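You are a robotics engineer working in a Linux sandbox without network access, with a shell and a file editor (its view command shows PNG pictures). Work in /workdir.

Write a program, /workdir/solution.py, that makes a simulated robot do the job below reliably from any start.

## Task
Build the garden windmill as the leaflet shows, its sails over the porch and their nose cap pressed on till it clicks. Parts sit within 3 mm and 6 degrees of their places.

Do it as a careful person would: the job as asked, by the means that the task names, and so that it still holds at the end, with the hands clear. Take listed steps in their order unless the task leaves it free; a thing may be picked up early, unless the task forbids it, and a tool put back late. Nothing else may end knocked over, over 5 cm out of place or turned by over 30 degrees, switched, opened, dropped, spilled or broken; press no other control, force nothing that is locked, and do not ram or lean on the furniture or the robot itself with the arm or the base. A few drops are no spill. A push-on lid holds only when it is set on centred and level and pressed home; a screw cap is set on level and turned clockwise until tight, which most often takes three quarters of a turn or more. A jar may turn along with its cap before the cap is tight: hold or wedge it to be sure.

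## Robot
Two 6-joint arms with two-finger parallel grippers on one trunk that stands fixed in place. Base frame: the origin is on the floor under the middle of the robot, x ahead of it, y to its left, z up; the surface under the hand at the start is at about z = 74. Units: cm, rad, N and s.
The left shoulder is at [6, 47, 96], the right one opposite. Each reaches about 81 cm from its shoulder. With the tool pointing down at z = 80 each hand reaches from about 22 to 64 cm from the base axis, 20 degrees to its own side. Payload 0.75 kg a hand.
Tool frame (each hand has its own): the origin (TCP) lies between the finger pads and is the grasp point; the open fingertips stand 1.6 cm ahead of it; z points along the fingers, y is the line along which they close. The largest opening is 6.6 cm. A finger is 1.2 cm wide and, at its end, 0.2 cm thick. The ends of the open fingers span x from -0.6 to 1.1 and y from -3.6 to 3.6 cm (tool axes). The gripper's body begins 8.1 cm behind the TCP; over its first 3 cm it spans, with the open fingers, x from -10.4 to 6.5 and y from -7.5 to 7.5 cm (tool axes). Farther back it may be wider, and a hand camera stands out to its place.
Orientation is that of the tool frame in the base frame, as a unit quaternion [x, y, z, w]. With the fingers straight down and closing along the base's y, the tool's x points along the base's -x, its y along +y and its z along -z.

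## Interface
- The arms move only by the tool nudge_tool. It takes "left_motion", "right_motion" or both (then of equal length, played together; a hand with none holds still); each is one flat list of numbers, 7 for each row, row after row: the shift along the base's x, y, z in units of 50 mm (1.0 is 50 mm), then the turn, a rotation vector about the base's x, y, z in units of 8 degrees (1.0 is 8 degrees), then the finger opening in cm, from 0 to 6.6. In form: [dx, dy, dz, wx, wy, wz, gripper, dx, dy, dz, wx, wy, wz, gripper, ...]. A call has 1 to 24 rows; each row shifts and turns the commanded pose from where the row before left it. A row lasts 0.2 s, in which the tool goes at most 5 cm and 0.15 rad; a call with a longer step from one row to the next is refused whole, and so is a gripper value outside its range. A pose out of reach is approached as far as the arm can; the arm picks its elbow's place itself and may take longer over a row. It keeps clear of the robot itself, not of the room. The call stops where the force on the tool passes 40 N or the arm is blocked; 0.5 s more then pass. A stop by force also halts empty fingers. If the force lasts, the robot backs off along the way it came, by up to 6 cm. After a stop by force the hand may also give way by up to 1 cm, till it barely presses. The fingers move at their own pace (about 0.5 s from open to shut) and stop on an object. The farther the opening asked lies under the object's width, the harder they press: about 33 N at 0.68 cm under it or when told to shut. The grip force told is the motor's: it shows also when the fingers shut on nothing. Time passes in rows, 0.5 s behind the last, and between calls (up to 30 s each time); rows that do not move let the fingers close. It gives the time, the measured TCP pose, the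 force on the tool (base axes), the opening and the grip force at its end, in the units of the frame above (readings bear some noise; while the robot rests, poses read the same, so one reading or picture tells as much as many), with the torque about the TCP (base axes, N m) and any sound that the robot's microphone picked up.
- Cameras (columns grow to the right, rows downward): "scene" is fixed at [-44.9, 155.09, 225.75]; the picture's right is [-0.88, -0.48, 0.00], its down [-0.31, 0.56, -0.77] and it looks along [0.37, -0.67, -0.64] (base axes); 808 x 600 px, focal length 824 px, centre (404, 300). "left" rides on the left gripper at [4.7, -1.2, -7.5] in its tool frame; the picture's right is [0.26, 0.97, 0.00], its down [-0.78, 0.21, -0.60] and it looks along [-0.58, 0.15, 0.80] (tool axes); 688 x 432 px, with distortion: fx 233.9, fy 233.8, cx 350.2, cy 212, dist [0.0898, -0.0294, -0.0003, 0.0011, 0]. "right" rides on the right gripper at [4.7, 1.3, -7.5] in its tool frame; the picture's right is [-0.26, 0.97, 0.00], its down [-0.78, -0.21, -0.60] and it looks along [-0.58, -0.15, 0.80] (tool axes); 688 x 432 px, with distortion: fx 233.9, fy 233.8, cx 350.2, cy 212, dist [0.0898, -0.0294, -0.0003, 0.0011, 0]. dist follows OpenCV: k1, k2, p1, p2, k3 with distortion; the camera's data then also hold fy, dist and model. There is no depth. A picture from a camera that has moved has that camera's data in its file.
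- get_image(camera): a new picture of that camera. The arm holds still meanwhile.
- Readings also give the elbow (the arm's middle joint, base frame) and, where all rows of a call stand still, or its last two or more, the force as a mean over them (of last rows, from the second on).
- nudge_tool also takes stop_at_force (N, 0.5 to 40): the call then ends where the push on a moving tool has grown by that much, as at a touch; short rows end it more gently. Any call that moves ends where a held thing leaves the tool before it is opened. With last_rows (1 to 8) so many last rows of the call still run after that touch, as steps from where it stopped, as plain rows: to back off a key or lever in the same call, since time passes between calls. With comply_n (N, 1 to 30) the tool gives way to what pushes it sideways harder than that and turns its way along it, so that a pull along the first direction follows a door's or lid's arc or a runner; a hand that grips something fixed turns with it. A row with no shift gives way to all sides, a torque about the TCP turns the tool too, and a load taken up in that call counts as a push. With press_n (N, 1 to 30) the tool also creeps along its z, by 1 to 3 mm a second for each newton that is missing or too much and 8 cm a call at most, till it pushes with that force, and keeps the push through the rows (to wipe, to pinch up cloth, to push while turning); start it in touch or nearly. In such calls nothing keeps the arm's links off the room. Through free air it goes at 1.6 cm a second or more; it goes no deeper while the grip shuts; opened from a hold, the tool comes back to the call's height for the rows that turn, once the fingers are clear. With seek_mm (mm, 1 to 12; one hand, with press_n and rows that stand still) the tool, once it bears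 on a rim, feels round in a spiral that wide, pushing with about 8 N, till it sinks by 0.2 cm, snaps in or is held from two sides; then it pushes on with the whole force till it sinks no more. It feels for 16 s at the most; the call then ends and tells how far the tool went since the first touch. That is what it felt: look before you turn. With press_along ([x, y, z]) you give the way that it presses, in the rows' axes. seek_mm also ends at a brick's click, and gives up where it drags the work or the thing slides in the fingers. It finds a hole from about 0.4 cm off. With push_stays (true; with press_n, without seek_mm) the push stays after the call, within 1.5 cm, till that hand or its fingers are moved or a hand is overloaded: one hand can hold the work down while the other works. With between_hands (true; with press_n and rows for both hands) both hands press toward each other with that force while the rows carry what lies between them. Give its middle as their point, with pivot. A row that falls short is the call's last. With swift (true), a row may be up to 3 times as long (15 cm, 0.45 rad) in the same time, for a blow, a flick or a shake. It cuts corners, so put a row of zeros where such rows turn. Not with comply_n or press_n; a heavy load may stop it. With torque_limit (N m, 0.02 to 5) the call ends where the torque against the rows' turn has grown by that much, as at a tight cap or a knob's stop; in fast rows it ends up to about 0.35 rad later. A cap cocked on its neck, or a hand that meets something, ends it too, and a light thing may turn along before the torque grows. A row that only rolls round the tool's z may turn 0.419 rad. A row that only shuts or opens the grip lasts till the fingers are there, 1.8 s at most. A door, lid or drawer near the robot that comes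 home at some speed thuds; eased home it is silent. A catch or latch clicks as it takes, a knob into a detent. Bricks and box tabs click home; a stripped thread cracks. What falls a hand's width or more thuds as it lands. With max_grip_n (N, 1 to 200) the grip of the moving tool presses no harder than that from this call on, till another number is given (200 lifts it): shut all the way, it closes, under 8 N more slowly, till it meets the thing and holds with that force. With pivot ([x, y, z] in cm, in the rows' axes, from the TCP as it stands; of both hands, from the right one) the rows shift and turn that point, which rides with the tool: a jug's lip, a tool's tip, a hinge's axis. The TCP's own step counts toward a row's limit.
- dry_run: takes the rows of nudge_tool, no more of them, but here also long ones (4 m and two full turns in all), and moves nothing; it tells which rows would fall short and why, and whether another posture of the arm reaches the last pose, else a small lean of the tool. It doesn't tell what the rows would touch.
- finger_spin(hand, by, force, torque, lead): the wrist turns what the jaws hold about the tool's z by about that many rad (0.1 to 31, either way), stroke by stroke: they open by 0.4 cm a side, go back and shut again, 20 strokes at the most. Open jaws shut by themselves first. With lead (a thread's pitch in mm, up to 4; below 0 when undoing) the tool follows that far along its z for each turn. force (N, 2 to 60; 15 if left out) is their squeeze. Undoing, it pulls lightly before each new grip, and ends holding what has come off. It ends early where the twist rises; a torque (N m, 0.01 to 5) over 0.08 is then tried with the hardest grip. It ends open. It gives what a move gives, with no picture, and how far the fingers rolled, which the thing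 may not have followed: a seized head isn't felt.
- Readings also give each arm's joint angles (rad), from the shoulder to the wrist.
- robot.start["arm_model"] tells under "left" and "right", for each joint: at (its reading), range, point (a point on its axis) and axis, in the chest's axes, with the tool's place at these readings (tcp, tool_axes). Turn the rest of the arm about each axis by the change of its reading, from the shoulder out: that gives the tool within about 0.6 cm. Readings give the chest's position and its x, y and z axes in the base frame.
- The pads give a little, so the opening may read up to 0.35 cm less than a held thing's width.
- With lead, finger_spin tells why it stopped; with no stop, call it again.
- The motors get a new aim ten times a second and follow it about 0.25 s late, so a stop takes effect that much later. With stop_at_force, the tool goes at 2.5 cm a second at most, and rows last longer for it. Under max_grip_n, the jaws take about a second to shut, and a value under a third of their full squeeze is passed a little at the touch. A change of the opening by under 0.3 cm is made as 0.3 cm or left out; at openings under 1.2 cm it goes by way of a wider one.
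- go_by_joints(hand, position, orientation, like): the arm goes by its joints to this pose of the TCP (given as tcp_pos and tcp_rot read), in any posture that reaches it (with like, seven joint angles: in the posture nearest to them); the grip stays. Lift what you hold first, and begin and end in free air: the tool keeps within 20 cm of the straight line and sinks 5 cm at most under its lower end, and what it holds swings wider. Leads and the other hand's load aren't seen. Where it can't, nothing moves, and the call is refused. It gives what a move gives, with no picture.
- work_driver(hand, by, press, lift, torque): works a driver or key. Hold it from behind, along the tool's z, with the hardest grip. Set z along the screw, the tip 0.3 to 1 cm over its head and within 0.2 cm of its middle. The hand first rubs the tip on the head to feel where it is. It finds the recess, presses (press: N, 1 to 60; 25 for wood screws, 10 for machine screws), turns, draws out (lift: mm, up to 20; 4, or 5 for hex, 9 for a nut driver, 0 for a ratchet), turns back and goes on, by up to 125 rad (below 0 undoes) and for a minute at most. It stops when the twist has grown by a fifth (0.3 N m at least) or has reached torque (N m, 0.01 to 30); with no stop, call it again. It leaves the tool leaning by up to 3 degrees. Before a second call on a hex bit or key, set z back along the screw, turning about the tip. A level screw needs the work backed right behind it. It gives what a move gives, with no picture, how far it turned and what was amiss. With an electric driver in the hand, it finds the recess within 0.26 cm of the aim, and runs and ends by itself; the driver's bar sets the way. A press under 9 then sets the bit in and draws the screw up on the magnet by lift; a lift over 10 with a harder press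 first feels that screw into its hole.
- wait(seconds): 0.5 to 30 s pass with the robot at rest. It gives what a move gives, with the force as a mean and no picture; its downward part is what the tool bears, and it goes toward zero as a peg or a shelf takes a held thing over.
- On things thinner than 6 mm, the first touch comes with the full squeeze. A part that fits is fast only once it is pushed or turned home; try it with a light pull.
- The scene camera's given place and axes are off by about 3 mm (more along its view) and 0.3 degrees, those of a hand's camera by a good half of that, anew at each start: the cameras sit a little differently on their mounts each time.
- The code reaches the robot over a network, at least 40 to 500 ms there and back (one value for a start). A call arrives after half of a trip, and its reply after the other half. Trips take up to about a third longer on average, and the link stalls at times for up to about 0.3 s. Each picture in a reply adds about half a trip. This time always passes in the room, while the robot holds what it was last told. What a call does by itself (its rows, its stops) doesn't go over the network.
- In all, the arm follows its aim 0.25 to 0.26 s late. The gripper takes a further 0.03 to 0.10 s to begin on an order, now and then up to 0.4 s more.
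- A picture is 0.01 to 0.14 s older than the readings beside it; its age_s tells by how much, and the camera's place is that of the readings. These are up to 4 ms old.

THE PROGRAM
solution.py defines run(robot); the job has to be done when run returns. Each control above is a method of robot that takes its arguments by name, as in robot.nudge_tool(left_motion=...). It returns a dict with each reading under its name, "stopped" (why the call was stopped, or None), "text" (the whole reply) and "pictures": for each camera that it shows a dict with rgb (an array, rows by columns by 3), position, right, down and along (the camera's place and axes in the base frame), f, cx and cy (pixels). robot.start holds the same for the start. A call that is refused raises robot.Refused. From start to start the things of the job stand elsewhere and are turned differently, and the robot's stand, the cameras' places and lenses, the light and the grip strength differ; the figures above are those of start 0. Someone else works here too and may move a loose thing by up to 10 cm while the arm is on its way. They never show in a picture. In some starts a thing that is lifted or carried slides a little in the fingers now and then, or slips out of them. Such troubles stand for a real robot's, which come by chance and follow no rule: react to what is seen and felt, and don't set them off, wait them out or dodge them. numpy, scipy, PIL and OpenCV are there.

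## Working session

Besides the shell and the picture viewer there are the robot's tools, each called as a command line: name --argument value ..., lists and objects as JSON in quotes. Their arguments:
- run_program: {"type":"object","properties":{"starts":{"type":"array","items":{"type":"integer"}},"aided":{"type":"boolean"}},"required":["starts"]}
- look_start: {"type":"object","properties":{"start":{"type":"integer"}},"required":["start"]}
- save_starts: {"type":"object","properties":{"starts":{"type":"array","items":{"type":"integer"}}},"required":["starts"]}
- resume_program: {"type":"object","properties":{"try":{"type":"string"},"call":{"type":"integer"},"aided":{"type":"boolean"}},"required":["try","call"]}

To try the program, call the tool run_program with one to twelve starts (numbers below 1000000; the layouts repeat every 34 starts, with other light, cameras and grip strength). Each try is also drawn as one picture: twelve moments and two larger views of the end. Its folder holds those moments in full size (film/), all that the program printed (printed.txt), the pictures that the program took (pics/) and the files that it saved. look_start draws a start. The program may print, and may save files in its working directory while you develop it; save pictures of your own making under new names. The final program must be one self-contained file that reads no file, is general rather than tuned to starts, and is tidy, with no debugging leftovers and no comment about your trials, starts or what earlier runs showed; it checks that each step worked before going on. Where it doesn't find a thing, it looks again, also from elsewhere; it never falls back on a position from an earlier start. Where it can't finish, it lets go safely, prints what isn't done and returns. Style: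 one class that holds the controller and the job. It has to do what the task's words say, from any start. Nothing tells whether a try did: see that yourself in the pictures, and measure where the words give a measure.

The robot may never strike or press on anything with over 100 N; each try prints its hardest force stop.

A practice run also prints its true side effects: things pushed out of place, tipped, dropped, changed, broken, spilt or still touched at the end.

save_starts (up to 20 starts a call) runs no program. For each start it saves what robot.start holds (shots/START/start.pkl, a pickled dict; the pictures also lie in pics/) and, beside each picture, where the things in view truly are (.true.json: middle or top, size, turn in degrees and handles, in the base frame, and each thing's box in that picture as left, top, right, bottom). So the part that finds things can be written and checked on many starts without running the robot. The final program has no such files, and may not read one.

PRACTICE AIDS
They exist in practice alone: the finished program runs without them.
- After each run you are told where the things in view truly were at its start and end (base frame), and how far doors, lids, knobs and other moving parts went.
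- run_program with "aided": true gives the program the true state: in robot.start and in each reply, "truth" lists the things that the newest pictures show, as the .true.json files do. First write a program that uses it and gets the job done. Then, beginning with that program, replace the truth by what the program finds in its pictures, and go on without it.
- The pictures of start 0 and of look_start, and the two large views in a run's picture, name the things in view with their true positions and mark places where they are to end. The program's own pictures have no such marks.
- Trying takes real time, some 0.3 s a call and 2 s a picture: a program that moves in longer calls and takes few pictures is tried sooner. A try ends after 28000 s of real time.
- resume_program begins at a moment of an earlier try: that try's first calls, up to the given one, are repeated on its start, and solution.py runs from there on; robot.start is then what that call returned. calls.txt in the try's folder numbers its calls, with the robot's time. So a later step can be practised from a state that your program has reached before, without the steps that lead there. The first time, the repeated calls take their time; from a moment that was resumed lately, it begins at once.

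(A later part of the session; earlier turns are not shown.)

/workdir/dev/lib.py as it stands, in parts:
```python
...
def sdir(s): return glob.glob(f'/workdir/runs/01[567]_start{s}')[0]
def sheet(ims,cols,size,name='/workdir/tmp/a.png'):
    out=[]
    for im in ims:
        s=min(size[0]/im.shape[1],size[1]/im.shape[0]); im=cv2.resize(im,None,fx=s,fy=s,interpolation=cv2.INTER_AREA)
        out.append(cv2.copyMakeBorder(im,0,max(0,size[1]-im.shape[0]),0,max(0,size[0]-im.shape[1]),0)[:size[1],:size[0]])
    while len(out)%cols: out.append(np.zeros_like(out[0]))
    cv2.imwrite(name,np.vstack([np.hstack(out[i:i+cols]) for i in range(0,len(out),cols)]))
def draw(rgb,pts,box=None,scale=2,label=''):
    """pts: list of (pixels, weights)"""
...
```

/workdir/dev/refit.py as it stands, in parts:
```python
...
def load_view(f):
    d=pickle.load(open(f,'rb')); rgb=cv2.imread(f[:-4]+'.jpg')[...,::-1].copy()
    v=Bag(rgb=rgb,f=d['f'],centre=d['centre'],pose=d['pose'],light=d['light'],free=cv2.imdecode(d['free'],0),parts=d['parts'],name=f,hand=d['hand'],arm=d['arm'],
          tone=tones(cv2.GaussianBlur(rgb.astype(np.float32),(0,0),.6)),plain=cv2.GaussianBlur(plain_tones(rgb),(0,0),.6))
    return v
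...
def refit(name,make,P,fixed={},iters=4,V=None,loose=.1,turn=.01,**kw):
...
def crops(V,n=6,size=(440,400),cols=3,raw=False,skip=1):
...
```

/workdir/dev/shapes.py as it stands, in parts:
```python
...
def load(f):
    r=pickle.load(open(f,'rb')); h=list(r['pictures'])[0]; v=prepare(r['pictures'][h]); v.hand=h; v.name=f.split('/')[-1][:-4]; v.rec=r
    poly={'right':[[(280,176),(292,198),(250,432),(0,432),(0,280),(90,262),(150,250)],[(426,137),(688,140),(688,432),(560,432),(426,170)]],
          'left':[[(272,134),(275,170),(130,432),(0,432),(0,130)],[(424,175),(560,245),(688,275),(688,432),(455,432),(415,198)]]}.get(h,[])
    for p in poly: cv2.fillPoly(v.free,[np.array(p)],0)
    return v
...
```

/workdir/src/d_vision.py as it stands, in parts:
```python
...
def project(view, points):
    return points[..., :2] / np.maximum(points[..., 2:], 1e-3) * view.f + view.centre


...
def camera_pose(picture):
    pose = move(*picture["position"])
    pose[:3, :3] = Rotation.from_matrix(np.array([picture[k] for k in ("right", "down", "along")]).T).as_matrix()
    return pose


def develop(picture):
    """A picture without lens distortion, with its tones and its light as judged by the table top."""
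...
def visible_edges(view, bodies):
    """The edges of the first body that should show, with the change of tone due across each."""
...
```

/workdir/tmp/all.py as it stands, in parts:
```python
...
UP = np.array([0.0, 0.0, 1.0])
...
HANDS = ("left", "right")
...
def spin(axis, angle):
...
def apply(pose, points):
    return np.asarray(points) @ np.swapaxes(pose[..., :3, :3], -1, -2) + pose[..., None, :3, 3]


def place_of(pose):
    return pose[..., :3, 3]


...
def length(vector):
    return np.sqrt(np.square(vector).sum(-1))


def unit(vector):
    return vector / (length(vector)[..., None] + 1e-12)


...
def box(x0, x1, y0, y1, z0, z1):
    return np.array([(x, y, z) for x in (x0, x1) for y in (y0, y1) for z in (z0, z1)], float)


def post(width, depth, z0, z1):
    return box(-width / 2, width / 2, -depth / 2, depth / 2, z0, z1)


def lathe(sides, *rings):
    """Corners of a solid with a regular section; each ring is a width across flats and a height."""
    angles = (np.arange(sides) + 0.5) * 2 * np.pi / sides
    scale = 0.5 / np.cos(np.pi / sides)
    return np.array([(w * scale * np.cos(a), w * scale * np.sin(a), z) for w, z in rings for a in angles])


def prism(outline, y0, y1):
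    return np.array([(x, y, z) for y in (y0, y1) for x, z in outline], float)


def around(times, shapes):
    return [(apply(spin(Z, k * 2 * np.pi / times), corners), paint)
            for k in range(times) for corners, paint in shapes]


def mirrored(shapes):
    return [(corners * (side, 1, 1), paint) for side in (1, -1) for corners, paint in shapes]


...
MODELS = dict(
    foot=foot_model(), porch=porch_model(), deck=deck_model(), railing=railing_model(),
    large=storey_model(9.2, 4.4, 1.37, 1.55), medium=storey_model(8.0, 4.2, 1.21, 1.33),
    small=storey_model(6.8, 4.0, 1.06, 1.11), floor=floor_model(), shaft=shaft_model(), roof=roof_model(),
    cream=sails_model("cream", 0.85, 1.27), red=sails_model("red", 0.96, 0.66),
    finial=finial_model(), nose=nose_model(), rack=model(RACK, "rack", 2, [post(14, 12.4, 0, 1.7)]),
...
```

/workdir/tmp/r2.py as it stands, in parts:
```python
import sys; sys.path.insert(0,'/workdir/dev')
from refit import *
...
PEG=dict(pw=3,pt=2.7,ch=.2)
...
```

View /workdir/tmp/a.png

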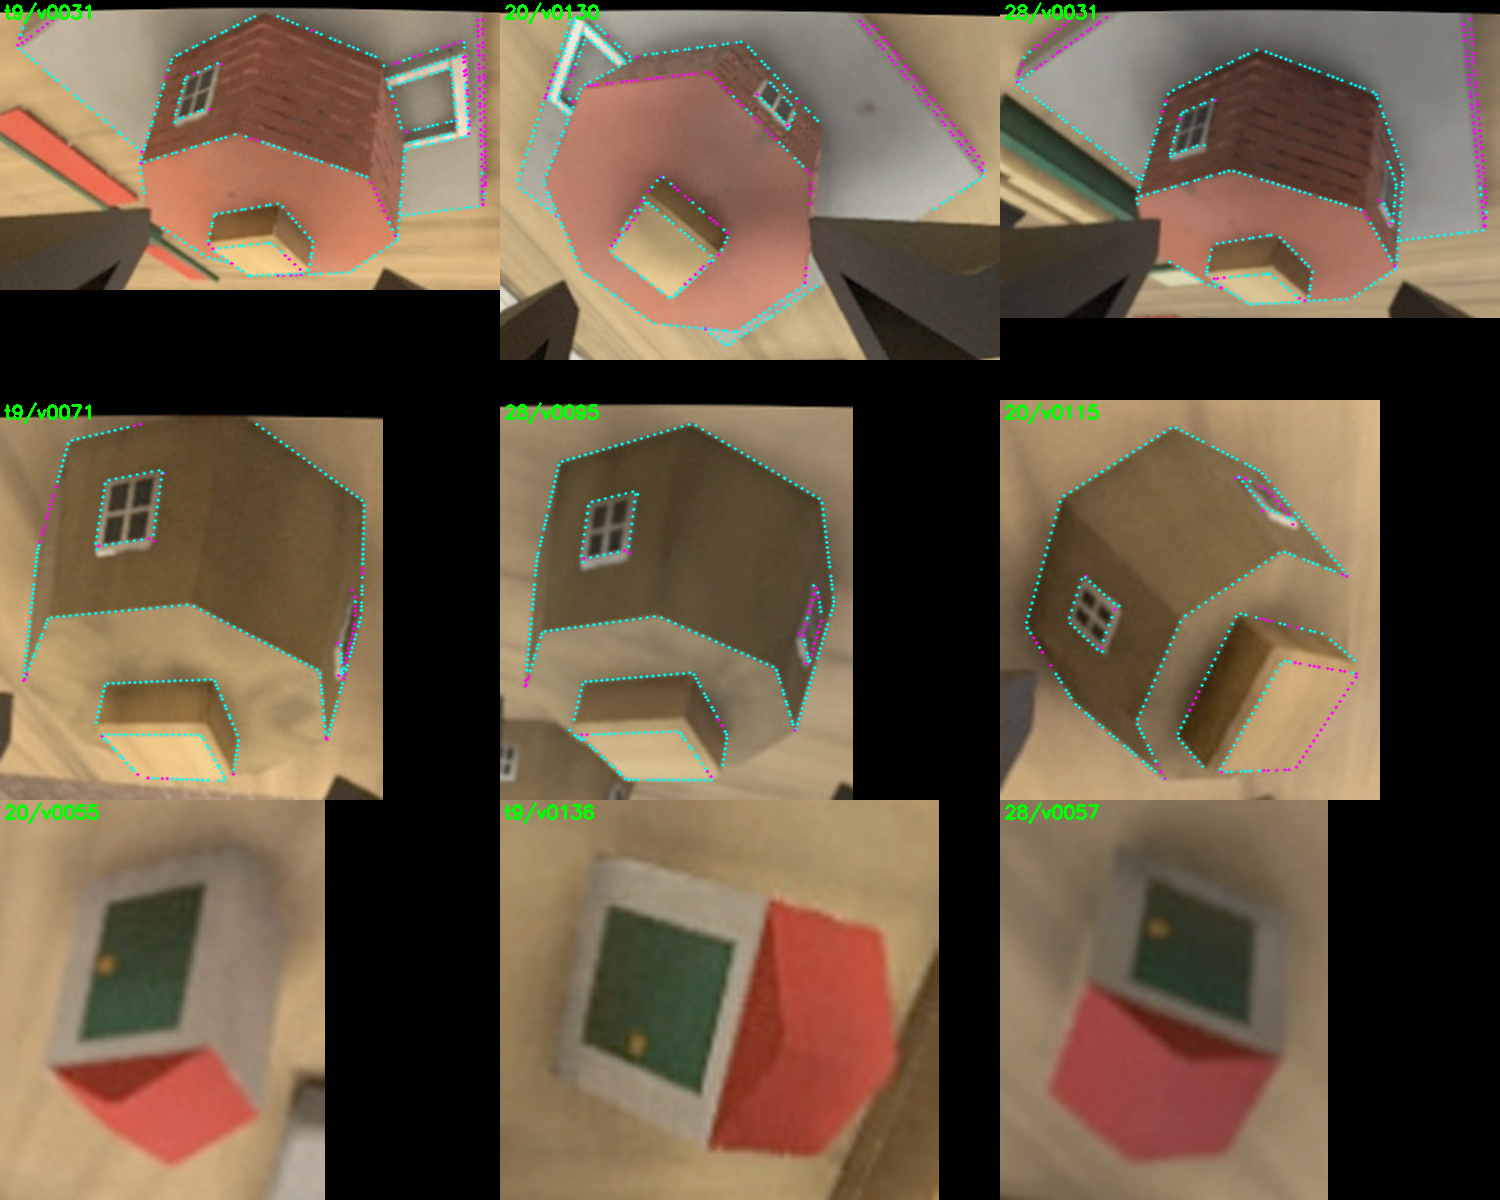

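```bash
cd /workdir && cat > tmp/r3.py <<'EOF'
import sys; sys.path.insert(0,'/workdir/dev')
from refit import *
s=open('/workdir/tmp/r2.py').read(); exec(s[s.index('def peg'):s.index('V=refit')])
V=refit('foot',foot,dict(s0=15,s1=14.8,sh=1.4,w0=9.6,w1=9.6,h=5.8,top=7.2,xi=1.37,xo=1.7,yi=6.75,yo=7.08,fz=2.,wx=.75,wy=4.86,wz0=2.8,wz1=4.6,**PEG),dict(top=.003,w1=.003),iters=7,loose=.3,turn=.02)
ims=[]
for v,_ in V[:24:4]:
    b=v.e.points[:,2]<1.5; b&=np.abs(v.e.points[:,:2]).max(1)>7.2
    c=v.e.pixels[b][np.argmax(np.abs(v.e.points[b][:,:2]).sum(1)-.05*v.e.pixels[b][:,1])].astype(int); c=np.clip(c,(50,40),(638,392))
    ims.append(draw((255*(v.rgb/255.)**.7).astype(np.uint8),[(v.e.pixels,v.W)],np.r_[c-(50,40),c+(50,40)],4))
ims=ims[:4]
def railing(p):
    bal=[(post(p.bw,p.bd,p.z0,p.z1)+(p.pitch*k,0,0),'white') for k in range(-3,4)]
    return [(post(p.w,p.d,0,p.z0),'white'),(post(p.w1,p.d1,p.z1,p.top),'white')]+bal
V=refit('railing',railing,dict(w=5.4,d=.5,w1=5.4,d1=.5,z0=1.05,z1=2.65,top=3.2,bw=.38,bd=.36,pitch=.82),dict(top=.003,w1=.01),iters=5,most=90)
def floor(p):
    ch=[box(p.g,p.x,-p.c0,p.y1,p.h,p.top),box(p.cx,p.x,-p.c1,-p.c0,p.h,p.top),box(p.g,p.x,-p.y0,-p.c1,p.h,p.top)]
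    return [(post(p.w,p.d,0,p.h),'green'),(box(-p.x,p.x,p.y1,p.y2,p.h,p.top),'pale')]+mirrored([(c,'pale') for c in ch])+[(box(-p.sx,p.sx,-p.sy,-3.8,p.sz0,p.sz1),'white')]
V=refit('floor',floor,dict(w=5.8,d=7.8,h=1.8,top=2.6,g=.5,x=1.85,c0=2.07,c1=2.94,cx=1.1,y0=3.4,y1=2.92,y2=3.4,sx=2.4,sy=3.93,sz0=.4,sz1=1.4),dict(w=.01,d=.01),iters=6)
ims+=crops(V,4,(400,320),skip=2)
def shaft(p):
    return [(c,'iron') for c in [post(p.w,p.d,0,p.z2),post(p.cw,p.cd,p.z0,p.z1),post(p.w2,p.d2,p.z2,p.z3),post(p.w3,p.d3,p.z3,p.z4),lathe(10,(p.r,p.z4),(p.r,p.z5),(p.rt,p.top))]]
V=refit('shaft',shaft,dict(w=.8,d=1.6,cw=2,cd=1.6,z0=5,z1=5.7,z2=7.6,z3=8.8,z4=10,z5=10.7,top=10.9,w2=.74,d2=1.18,w3=.55,d3=.87,r=.46,rt=.25),dict(top=.01),iters=6)
ims+=crops(V,4,(400,320),raw=True)
for n,hx,hy in (('cream',.85,1.27),('red',.96,.66)):
    def sails(p):
        arm=[(box(p.hx/2,p.a,-p.b,p.b,0,p.top),'green'),(box(-p.hx/2,p.hx/2,p.hy/2,p.b,0,p.top),'green'),(box(p.a,p.L,-p.s,p.s,0,p.sz),'green'),(box(p.c0,p.c1,-p.cy,-p.s,p.cz0,p.cz1),n)]
        return around(2,arm)
    V=refit(n,sails,dict(hx=hx,hy=hy,a=1.4,b=1.4,top=1.2,L=11.6,s=.3,sz=.55,c0=3.2,c1=11.6,cy=3.4,cz0=.1,cz1=.35),dict(L=.01,top=.02),iters=5)
def roof(p):
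    arch=lambda i:[((p.r-i)*np.cos(a),p.h+(p.top-p.h-i)*np.sin(a)) for a in np.linspace(0,np.pi,13)]
    return [(prism([(-p.r,0),(p.r,0)]+arch(0),-p.y,p.y),'tar'),(prism(arch(p.i),-p.y-.03,-3.8),'pale')]+mirrored([(box(p.n,p.gx,-p.y-.03,-3.8,0,p.h),'pale')])+[(box(-p.n,p.n,-p.y-.04,-3.8,1.1,p.nz),'hole'),(prism([(-p.hx,3),(p.hx,3),(-p.hx,p.top-.03),(p.hx,p.top-.03),(0,p.top+.02)],p.hy0,p.hy1),'hole')]
V=refit('roof',roof,dict(r=2.9,h=1.2,top=4.1,y=3.9,i=.3,n=.45,gx=1.9,nz=1.7,hx=.35,hy0=-.35,hy1=.35),dict(y=.01),iters=5)
ims+=crops(V,4,(400,320),skip=4)
sheet(ims,4,(400,320))
EOF
time python tmp/r3.py
```

```text
foot 45 views rms 0.54 q 0.383 bleed -0.02
foot 45 views rms 0.36 q 0.431 bleed 0.01
  s0=15.019(16), s1=14.677(7), sh=1.428(6), w0=9.564(7), w1=9.599(2), h=5.750(5), top=7.202(2), xi=1.368(4), xo=1.688(5), yi=6.742(6), yo=7.096(6), fz=1.909(8), wx=0.692(5), wy=4.913(5), wz0=2.913(10), wz1=4.576(9), pw=2.978(6), pt=2.723(5), ch=0.222(21)
railing 90 views rms 0.47 q 0.378 bleed 0.04
railing 90 views rms 0.32 q 0.417 bleed -0.03
  w=5.432(11), d=0.539(5), w1=5.387(7), d1=0.472(2), z0=1.105(7), z1=2.626(8), top=3.199(2), bw=0.433(3), bd=0.364(6), pitch=0.822(1)
floor 45 views rms 0.46 q 0.508 bleed 0.09
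floor 45 views rms 0.36 q 0.530 bleed 0.08
  w=5.809(6), d=7.802(7), h=1.782(5), top=2.591(6), g=0.507(2), x=1.852(2), c0=2.062(5), c1=2.943(5), cx=1.125(4), y0=3.412(5), y1=2.938(7), y2=3.389(5), sx=2.394(15), sy=3.958(9), sz0=0.325(16), sz1=0.990(16)
shaft 27 views rms 0.52 q 0.328 bleed 0.03
shaft 27 views rms 0.36 q 0.372 bleed -0.01
  w=0.804(20), d=1.608(12), cw=1.975(17), cd=1.569(14), z0=5.057(27), z1=5.796(24), z2=7.672(22), z3=8.849(20), z4=10.041(19), z5=10.894(20), top=10.896(9), w2=0.796(29), d2=1.209(19), w3=0.591(30), d3=0.891(21), r=0.473(11), rt=0.247(288)
cream 45 views rms 0.49 q 0.528 bleed 0.18
cream 45 views rms 0.24 q 0.610 bleed 0.03
  hx=0.879(7), hy=1.281(10), a=1.402(3), b=1.401(3), top=1.196(4), L=11.602(9), s=0.329(1), sz=0.595(4), c0=3.208(5), c1=11.548(13), cy=3.406(5), cz0=-0.009(6), cz1=0.384(4)
red 32 views rms 0.49 q 0.481 bleed 0.13
red 32 views rms 0.25 q 0.563 bleed 0.03
  hx=0.978(17), hy=0.677(14), a=1.405(4), b=1.403(4), top=1.200(5), L=11.600(9), s=0.333(1), sz=0.592(5), c0=3.225(6), c1=11.529(14), cy=3.387(7), cz0=0.018(12), cz1=0.389(5)
roof 44 views rms 0.39 q 0.460 bleed 0.01
roof 44 views rms 0.28 q 0.480 bleed 0.00
  r=2.927(5), h=1.205(23), top=4.109(9), y=3.902(6), i=0.437(18), n=0.486(14), gx=1.954(25), nz=1.672(17), hx=0.353(8), hy0=-0.449(11), hy1=0.254(12)
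real	0m34.281s
user	0m32.323s
sys	0m1.392s
```

View /workdir/tmp/a.png

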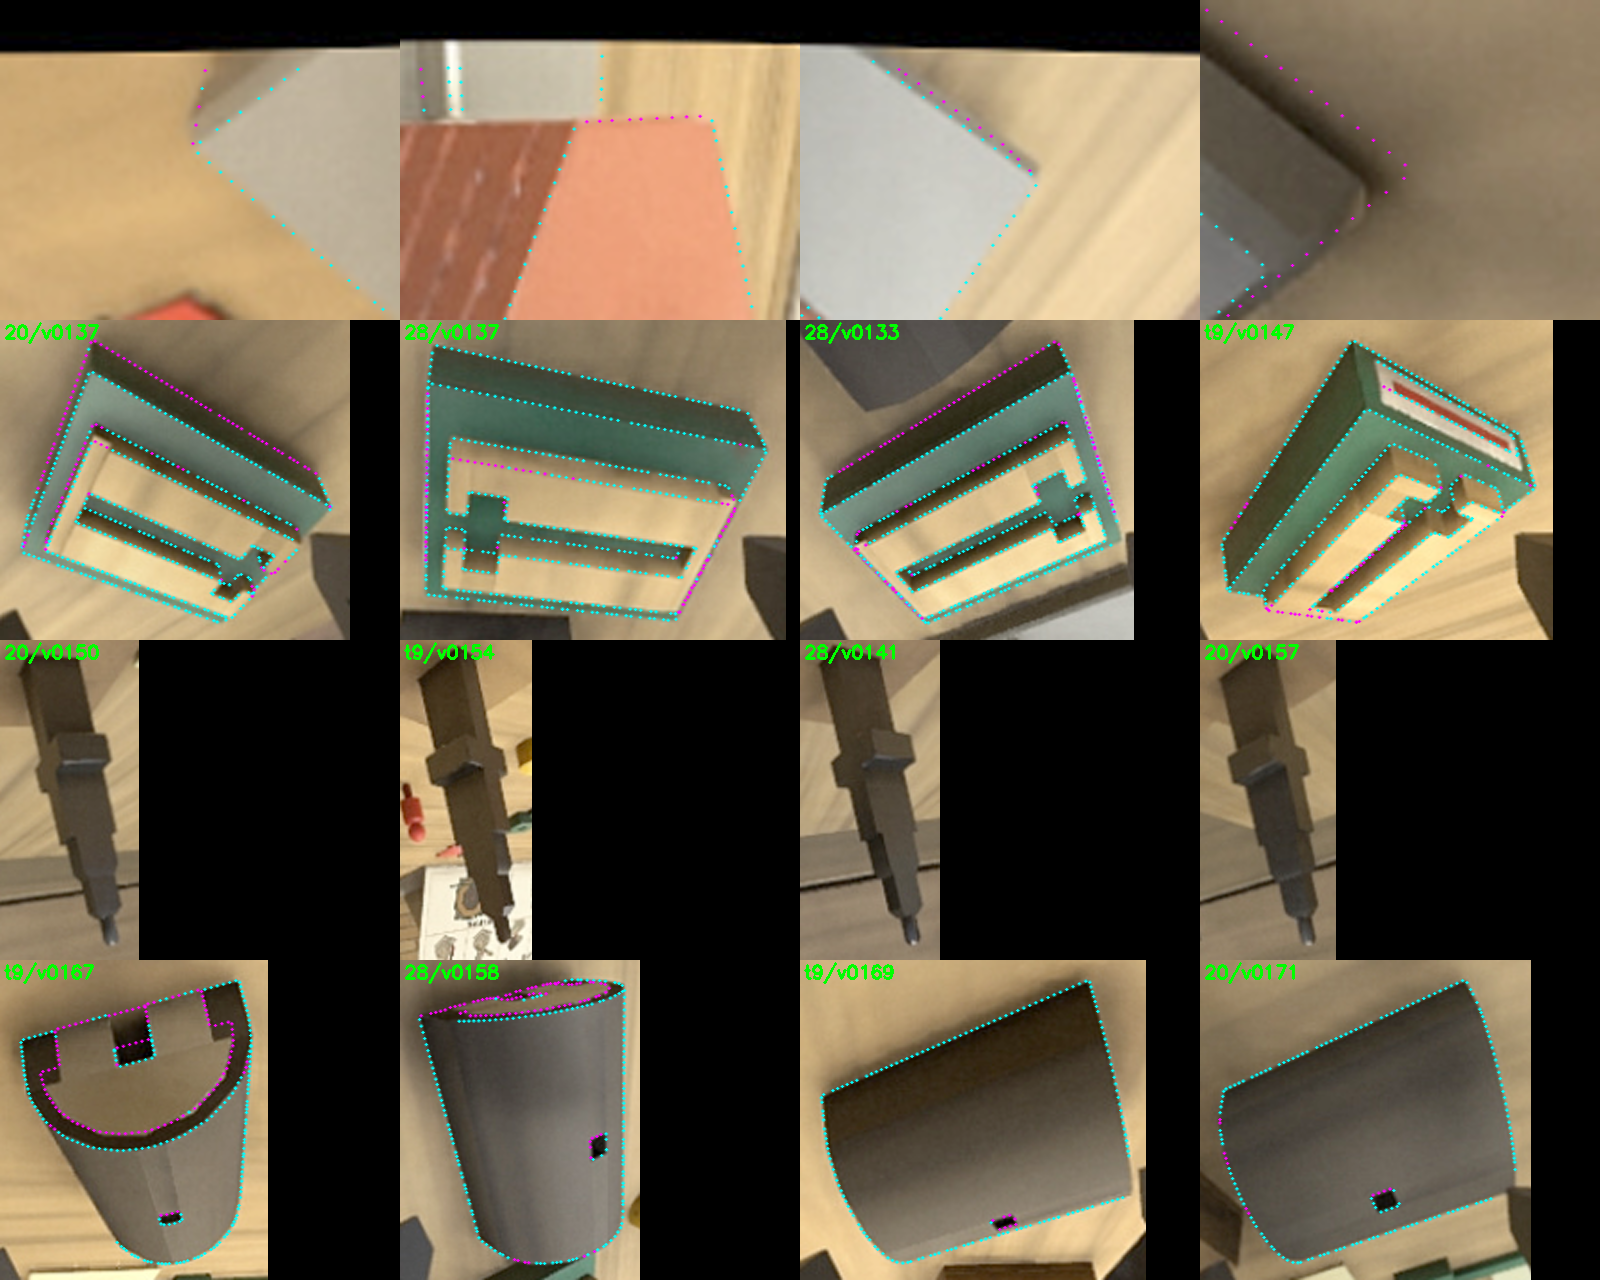

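```bash
cd /workdir && cat > tmp/r4.py <<'EOF'
import sys; sys.path.insert(0,'/workdir/dev')
from refit import *
def stub(w,d,z0,z1,i,h,j=None): 
    j=i if j is None else j
    return np.vstack([post(w,d,z0,z1-h),post(w-2*i,d-2*j,z1,z1)[::2]])
def foot(p):
    frame=mirrored([(box(p.xi,p.xo,-p.yi,-4.7,p.sh,p.fz),'white')])+[(box(-p.xo,p.xo,-p.yo,-p.yi,p.sh,p.fz),'white')]
    win=[(apply(spin(Z,k*np.pi/2),box(-p.wx,p.wx,-p.wy,-4.7,p.wz0,p.wz1)),'slab') for k in (1,2,3)]
    return [(stub(p.s0,p.s0,p.z0,p.sh,p.si,p.sc),'slab'),(lathe(8,(p.w0,p.sh),(p.w1,p.h)),'brick'),(stub(3,3,p.h,p.top,p.pi,.2),'pale')]+frame+win
V=refit('foot',foot,dict(s0=15,si=.15,sc=.2,z0=0,sh=1.4,w0=9.6,w1=9.6,h=5.8,top=7.2,xi=1.37,xo=1.7,yi=6.75,yo=7.08,fz=1.9,wx=.7,wy=4.9,wz0=2.9,wz1=4.6,pi=.14),dict(top=.003,w1=.003),iters=6,loose=.3,turn=.02)
def shaft(p):
    return [(c,'iron') for c in [post(p.w,p.d,0,p.z2),post(p.cw,p.cd,p.z0,p.z1),stub(p.w2,p.d2,p.z2,p.z3,p.i2,p.h2),stub(p.w3,p.d3,p.z3,p.z4,p.i3,p.h3),lathe(10,(p.r,p.z4),(p.r,p.z5),(p.rt,p.top))]]
V=refit('shaft',shaft,dict(w=.8,d=1.6,cw=2,cd=1.6,z0=5,z1=5.7,z2=7.6,z3=8.8,z4=10,z5=10.7,top=10.9,w2=.8,d2=1.2,w3=.6,d3=.9,r=.46,rt=.25,i2=.1,h2=.2,i3=.1,h3=.2),dict(z2=.01,z4=.01,h2=.05,h3=.05,z5=.05),iters=6,loose=.2)
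ims=[]
for v,_ in V[:6]:
    c=project(v,apply(inv(v.pose)@v.parts['shaft'],[(0,0,9)]))[0].astype(int); c=np.clip(c,(35,50),(650,380))
    ims.append(draw((255*(v.rgb/255.)**.6).astype(np.uint8),[],np.r_[c-(35,50),c+(35,50)],4))
def finial(p):
    return [(lathe(10,(p.p0,0),(p.p1,p.zp),(p.p1,p.z0)),'red'),(lathe(12,(p.w,p.z0),(p.w1,p.z1)),'red'),(lathe(10,*[(2*p.r*np.cos(a),p.zc+p.r*np.sin(a)) for a in np.radians([-60,-25,10,45,75])]),'red')]
V=refit('finial',finial,dict(p0=.35,p1=.55,zp=.2,z0=1.05,w=1.36,w1=1.36,z1=2.5,r=.6,zc=3.2),dict(zp=.03,w=.02),iters=6,loose=.2,minpts=15,turn=.03)
ims+=crops(V,6,(280,400),raw=True)
def nose(p): return [(lathe(16,(p.w0,0),(p.w1,p.z1),(p.w2,p.z2),(p.w3,p.top)),'yellow')]
V=refit('nose',nose,dict(w0=2,w1=2,z1=1.55,w2=1.3,z2=1.95,w3=.3,top=2.2),dict(w0=.02,z2=.01),iters=6,loose=.2,minpts=15)
ims+=crops(V,6,(280,400),raw=True)
sheet(ims,6,(280,400))
for s in range(34):
  for f in glob.glob(f'/workdir/shots/{s}/pics/*.true.json'):
    d=json.load(open(f)); d=d if isinstance(d,list) else d.get('things',d)
    for t in d:
        if 'nose' in t['name'] or 'finial' in t['name']: print(t['name'],t.get('size'),end='; ')
EOF
time python tmp/r4.py | cut -c1-600; ls runs/011_start*/ | head -50 | tr '\n' ' '; grep -n "rai" runs/025_start28/log.txt | grep -v look | head
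```

```text
foot 45 views rms 0.48 q 0.410 bleed -0.04
foot 45 views rms 0.35 q 0.440 bleed -0.00
  s0=15.011(13), si=0.169(5), sc=0.239(16), z0=-0.084(13), sh=1.401(7), w0=9.570(7), w1=9.602(2), h=5.747(5), top=7.200(2), xi=1.371(5), xo=1.688(5), yi=6.752(6), yo=7.103(7), fz=1.891(9), wx=0.698(6), wy=4.917(5), wz0=2.901(11), wz1=4.571(10), pi=0.140(3)
shaft 27 views rms 0.45 q 0.398 bleed 0.02
shaft 27 views rms 0.32 q 0.415 bleed -0.00
  w=0.798(20), d=1.601(13), cw=1.968(18), cd=1.561(14), z0=4.984(22), z1=5.721(18), z2=7.594(9), z3=8.771(18), z4=10.003(8), z5=10.782(16), top=10.789(18), w2=0.795(25), d2=1.204(17), w3=0.622(33), d3=0.873(21), r=0.464(11), rt=0.263(280), i2=0.120(22), h2=0.249(35), i3=0.172(22), h3=0.221(14)
finial 35 views rms 0.51 q 0.454 bleed -0.01
finial 34 views rms 0.32 q 0.513 bleed -0.00
  p0=0.288(76), p1=0.558(11), zp=0.183(24), z0=1.133(33), w=1.348(10), w1=1.360(11), z1=2.459(33), r=0.592(4), zc=3.224(34)
nose 33 views rms 0.66 q 0.408 bleed -0.02
nose 33 views rms 0.37 q 0.306 bleed -0.00
  w0=1.970(13), w1=1.988(16), z1=1.368(26), w2=1.258(23), z2=1.941(9), w3=0.310(282), top=2.124(107)
calls.txt deck_a.pkl deck_a.png deck_b.pkl deck_b.png deck_c.pkl deck_c.png deck_u0.pkl deck_u0.png deck_u1.pkl deck_u1.png film film.png floor_a.pkl floor_a.png floor_b.pkl floor_b.png floor_c.pkl floor_c.png floor_u0.pkl floor_u0.png floor_u1.pkl floor_u1.png foot_a.pkl foot_a.png foot_b.pkl foot_b.png foot_c.pkl foot_c.png foot_d.pkl foot_d.png foot_s.pkl foot_s.png hand0.pkl hand0.png hand1.pkl hand1.png hand2.pkl hand2.png hand3.pkl hand3.png log.pkl nose_a.pkl nose_a.png nose_b.pkl nose_b.png nose_c.pkl nose_c.png nose_u0.pkl nose_u0.png 61:96 ===== railing 5 cpu 11
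62:96 plan railing 5 left 0.23 0.50 0.17
64:99     true  railing [33.3, 17.6, 76.6] -88.00 0 [75.0, 78.2] err [-0.37  0.11  0.03]
66:102     true  railing [33.3, 17.6, 76.6] -88.00 0 [75.0, 78.2] err [-0.37  0.11  0.04]
69:105     true  railing [33.3, 17.5, 80.1] -88.00 0 [78.5, 81.7] err [-0.39  0.14  0.04]
71:107 upset railing 5 1 [ 0.   -0.1  -0.02 -0.03 -0.   -0.  ]
73:107     true  railing [36.0, -3.2, 84.9] -179.00 2 [83.3, 86.5] err [-0.19  0.27  0.03]
75:111     true  railing [35.8, -3.3, 82.9] -179.00 3 [81.3, 84.5] err [-0.13  0.34  0.09]
78:114     true  railing [35.9, -3.3, 83.1] -179.00 3 [81.4, 84.7] err [-0.2   0.26  0.07]
81:117     true  railing [35.9, -3.3, 83.0] -179.00 3 [81.3, 84.6] err [-0.18  0.29  0.05]
real	0m16.424s
user	0m15.761s
sys	0m0.498s
```

View /workdir/tmp/a.png

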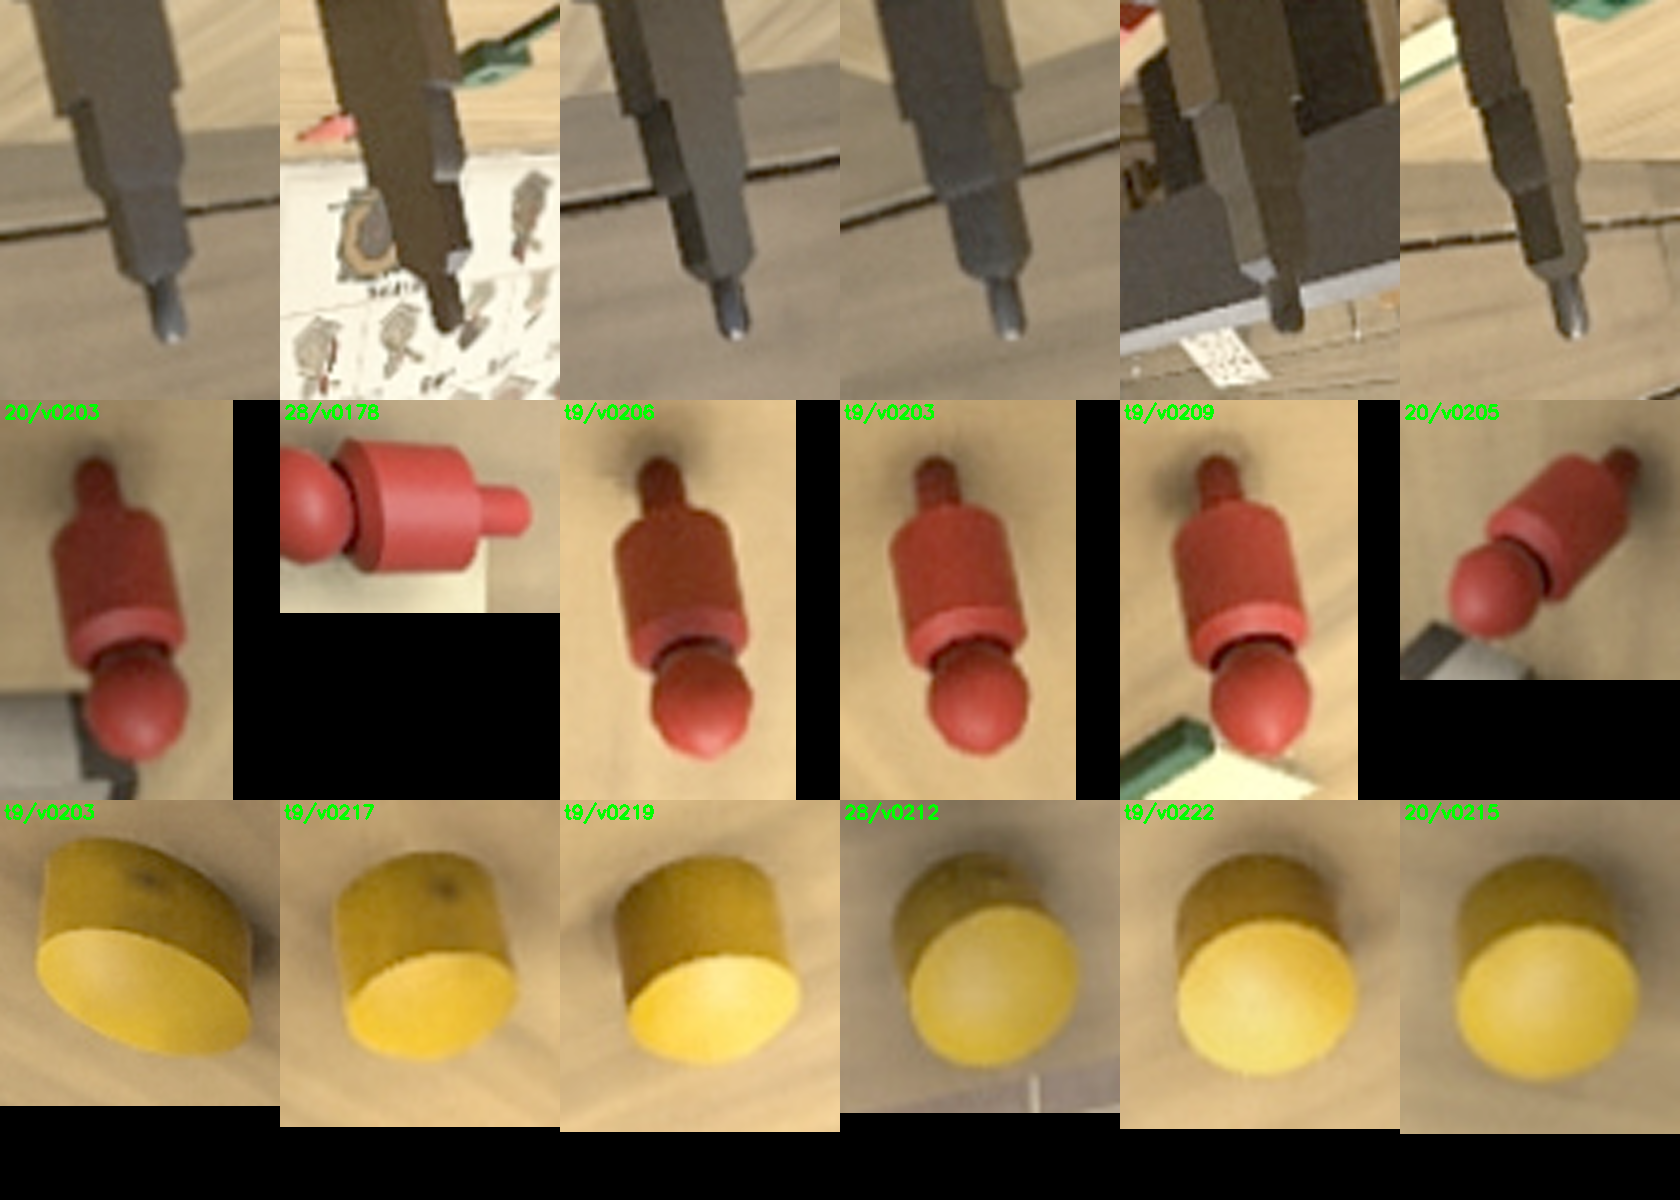

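```bash
cd /workdir && cat > tmp/r5.py <<'EOF'
import sys; sys.path.insert(0,'/workdir/dev')
from refit import *
ims=[]
def crop(f,n,z,r=(45,45),sc=4):
    v=load_view(f); c=project(v,apply(inv(v.pose)@v.parts[n],[(0,0,z)]))[0].astype(int); c=np.clip(c,r,np.subtract((688,432),r))
    e=visible_edges(v,[(MODELS[n.split()[0]],inv(v.pose)@v.parts[n])])
    ims.append(draw((255*(v.rgb/255.)**.7).astype(np.uint8),[(e.pixels,None)] if n=='finial' else [],np.r_[c-r,c+r],sc,f[-12:-4]))
for k in (115,128,175,178,193): crop(f'/workdir/runs/026_start28/v{k:04d}.pkl','finial',2)
for f in sorted(glob.glob('/workdir/runs/011_start*/rail*.png'))[:5]: print(f)
for k in (105,107,111): crop(f'/workdir/runs/025_start28/v{k:04d}.pkl','railing 5',1,(80,80),2.25)
def nose(p): return [(lathe(20,(p.w0,0),(p.w1,p.z1),(p.w2,p.z2),(.3,p.z2+.08)),'yellow')]
V=refit('nose',nose,dict(w0=2,w1=2,z1=1.6,w2=1.2,z2=1.85),dict(w0=.02,w1=.02,w2=.01),iters=6,loose=.2,minpts=15)
ims+=crops(V,2,(360,360))
sheet(ims,5,(360,360))
EOF
python tmp/r5.py; ls runs/011_start*/*.png | xargs -n1 basename | tr '\n' ' '; ls runs/010*/ | tr '\n' ' '
```

```text
nose 33 views rms 0.54 q 0.463 bleed -0.03
nose 32 views rms 0.16 q 0.664 bleed -0.00
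  w0=1.975(12), w1=1.995(9), z1=1.330(12), w2=1.200(9), z2=1.642(22)
deck_a.png deck_b.png deck_c.png deck_u0.png deck_u1.png film.png floor_a.png floor_b.png floor_c.png floor_u0.png floor_u1.png foot_a.png foot_b.png foot_c.png foot_d.png foot_s.png hand0.png hand1.png hand2.png hand3.png nose_a.png nose_b.png nose_c.png nose_u0.png nose_u1.png roof_a.png roof_b.png roof_c.png roof_u0.png roof_u1.png small_a.png small_b.png small_c.png small_u0.png small_u1.png white_a.png white_b.png white_c.png white_u0.png white_u1.png calls.txt f_left0.5.pkl f_left0.5.png f_left0.pkl f_left0.png f_left1.5.pkl f_left1.5.png f_left3.pkl f_left3.png f_left4.5.pkl f_left4.5.png f_left6.6.pkl f_left6.6.png f_right0.5.pkl f_right0.5.png f_right0.pkl f_right0.png f_right1.5.pkl f_right1.5.png f_right3.pkl f_right3.png f_right4.5.pkl f_right4.5.png f_right6.6.pkl f_right6.6.png film film.png pics printed.txt solution.py 
```

View /workdir/tmp/a.png

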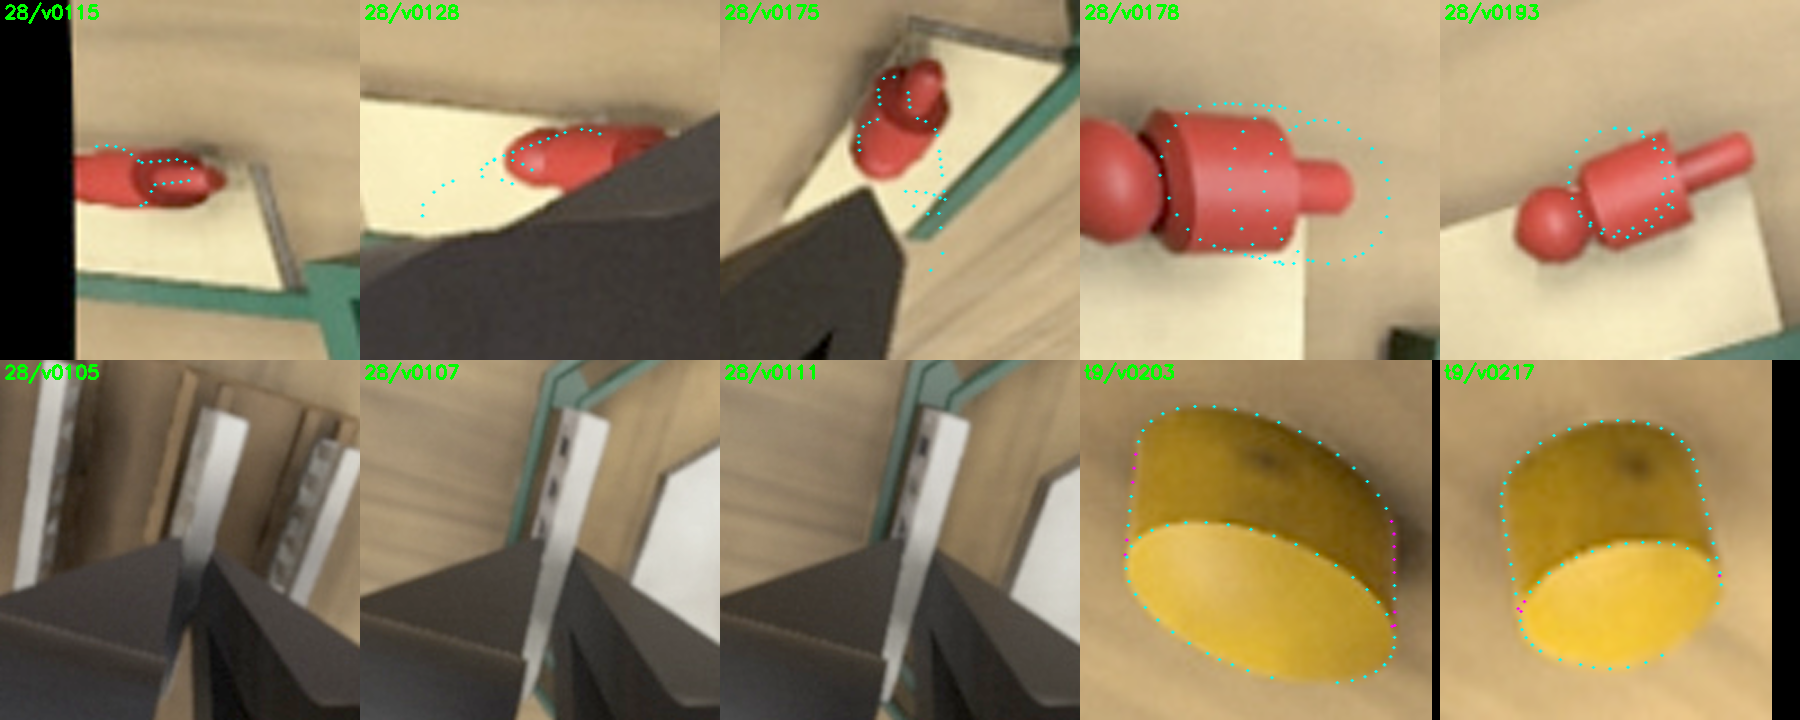

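```bash
cd /workdir && cat > tmp/r6.py <<'EOF'
import sys; sys.path.insert(0,'/workdir/dev')
from lib import *
L=pickle.load(open('/workdir/tmp/layouts.pkl','rb')); ims=[]
for s in range(34):
    p=place_of(L[s][0]['finial'][0])+1.5*UP; best=None
    for h in HANDS:
        for k in range(6):
            pic=pickle.load(open(f'{sdir(s)}/{h}{k}.pkl','rb'))['pictures'][h]; q=apply(inv(camera_pose(pic)),[p])[0]; uv=q[:2]/q[2]*pic['f']+(pic['cx'],pic['cy'])
            d=place_of(camera_pose(pic))-p; el=np.degrees(np.arcsin(unit(d)[2]))
            if 80<uv[0]<600 and 45<uv[1]<150:
                c=length(d)+.4*abs(el-55)
                if not best or c<best[0]: best=(c,pic,uv)
    if not best: ims.append(np.zeros((9,9,3),np.uint8)); continue
    c=np.clip(best[2].astype(int),(36,36),(650,390)); ims.append(draw(develop(best[1]).rgb,[],np.r_[c-36,c+36],2.5,str(s)))
sheet(ims,9,(180,180))
EOF
python tmp/r6.py; tail -5 runs/026_start28/printed.txt
```

```text
(no output)
```

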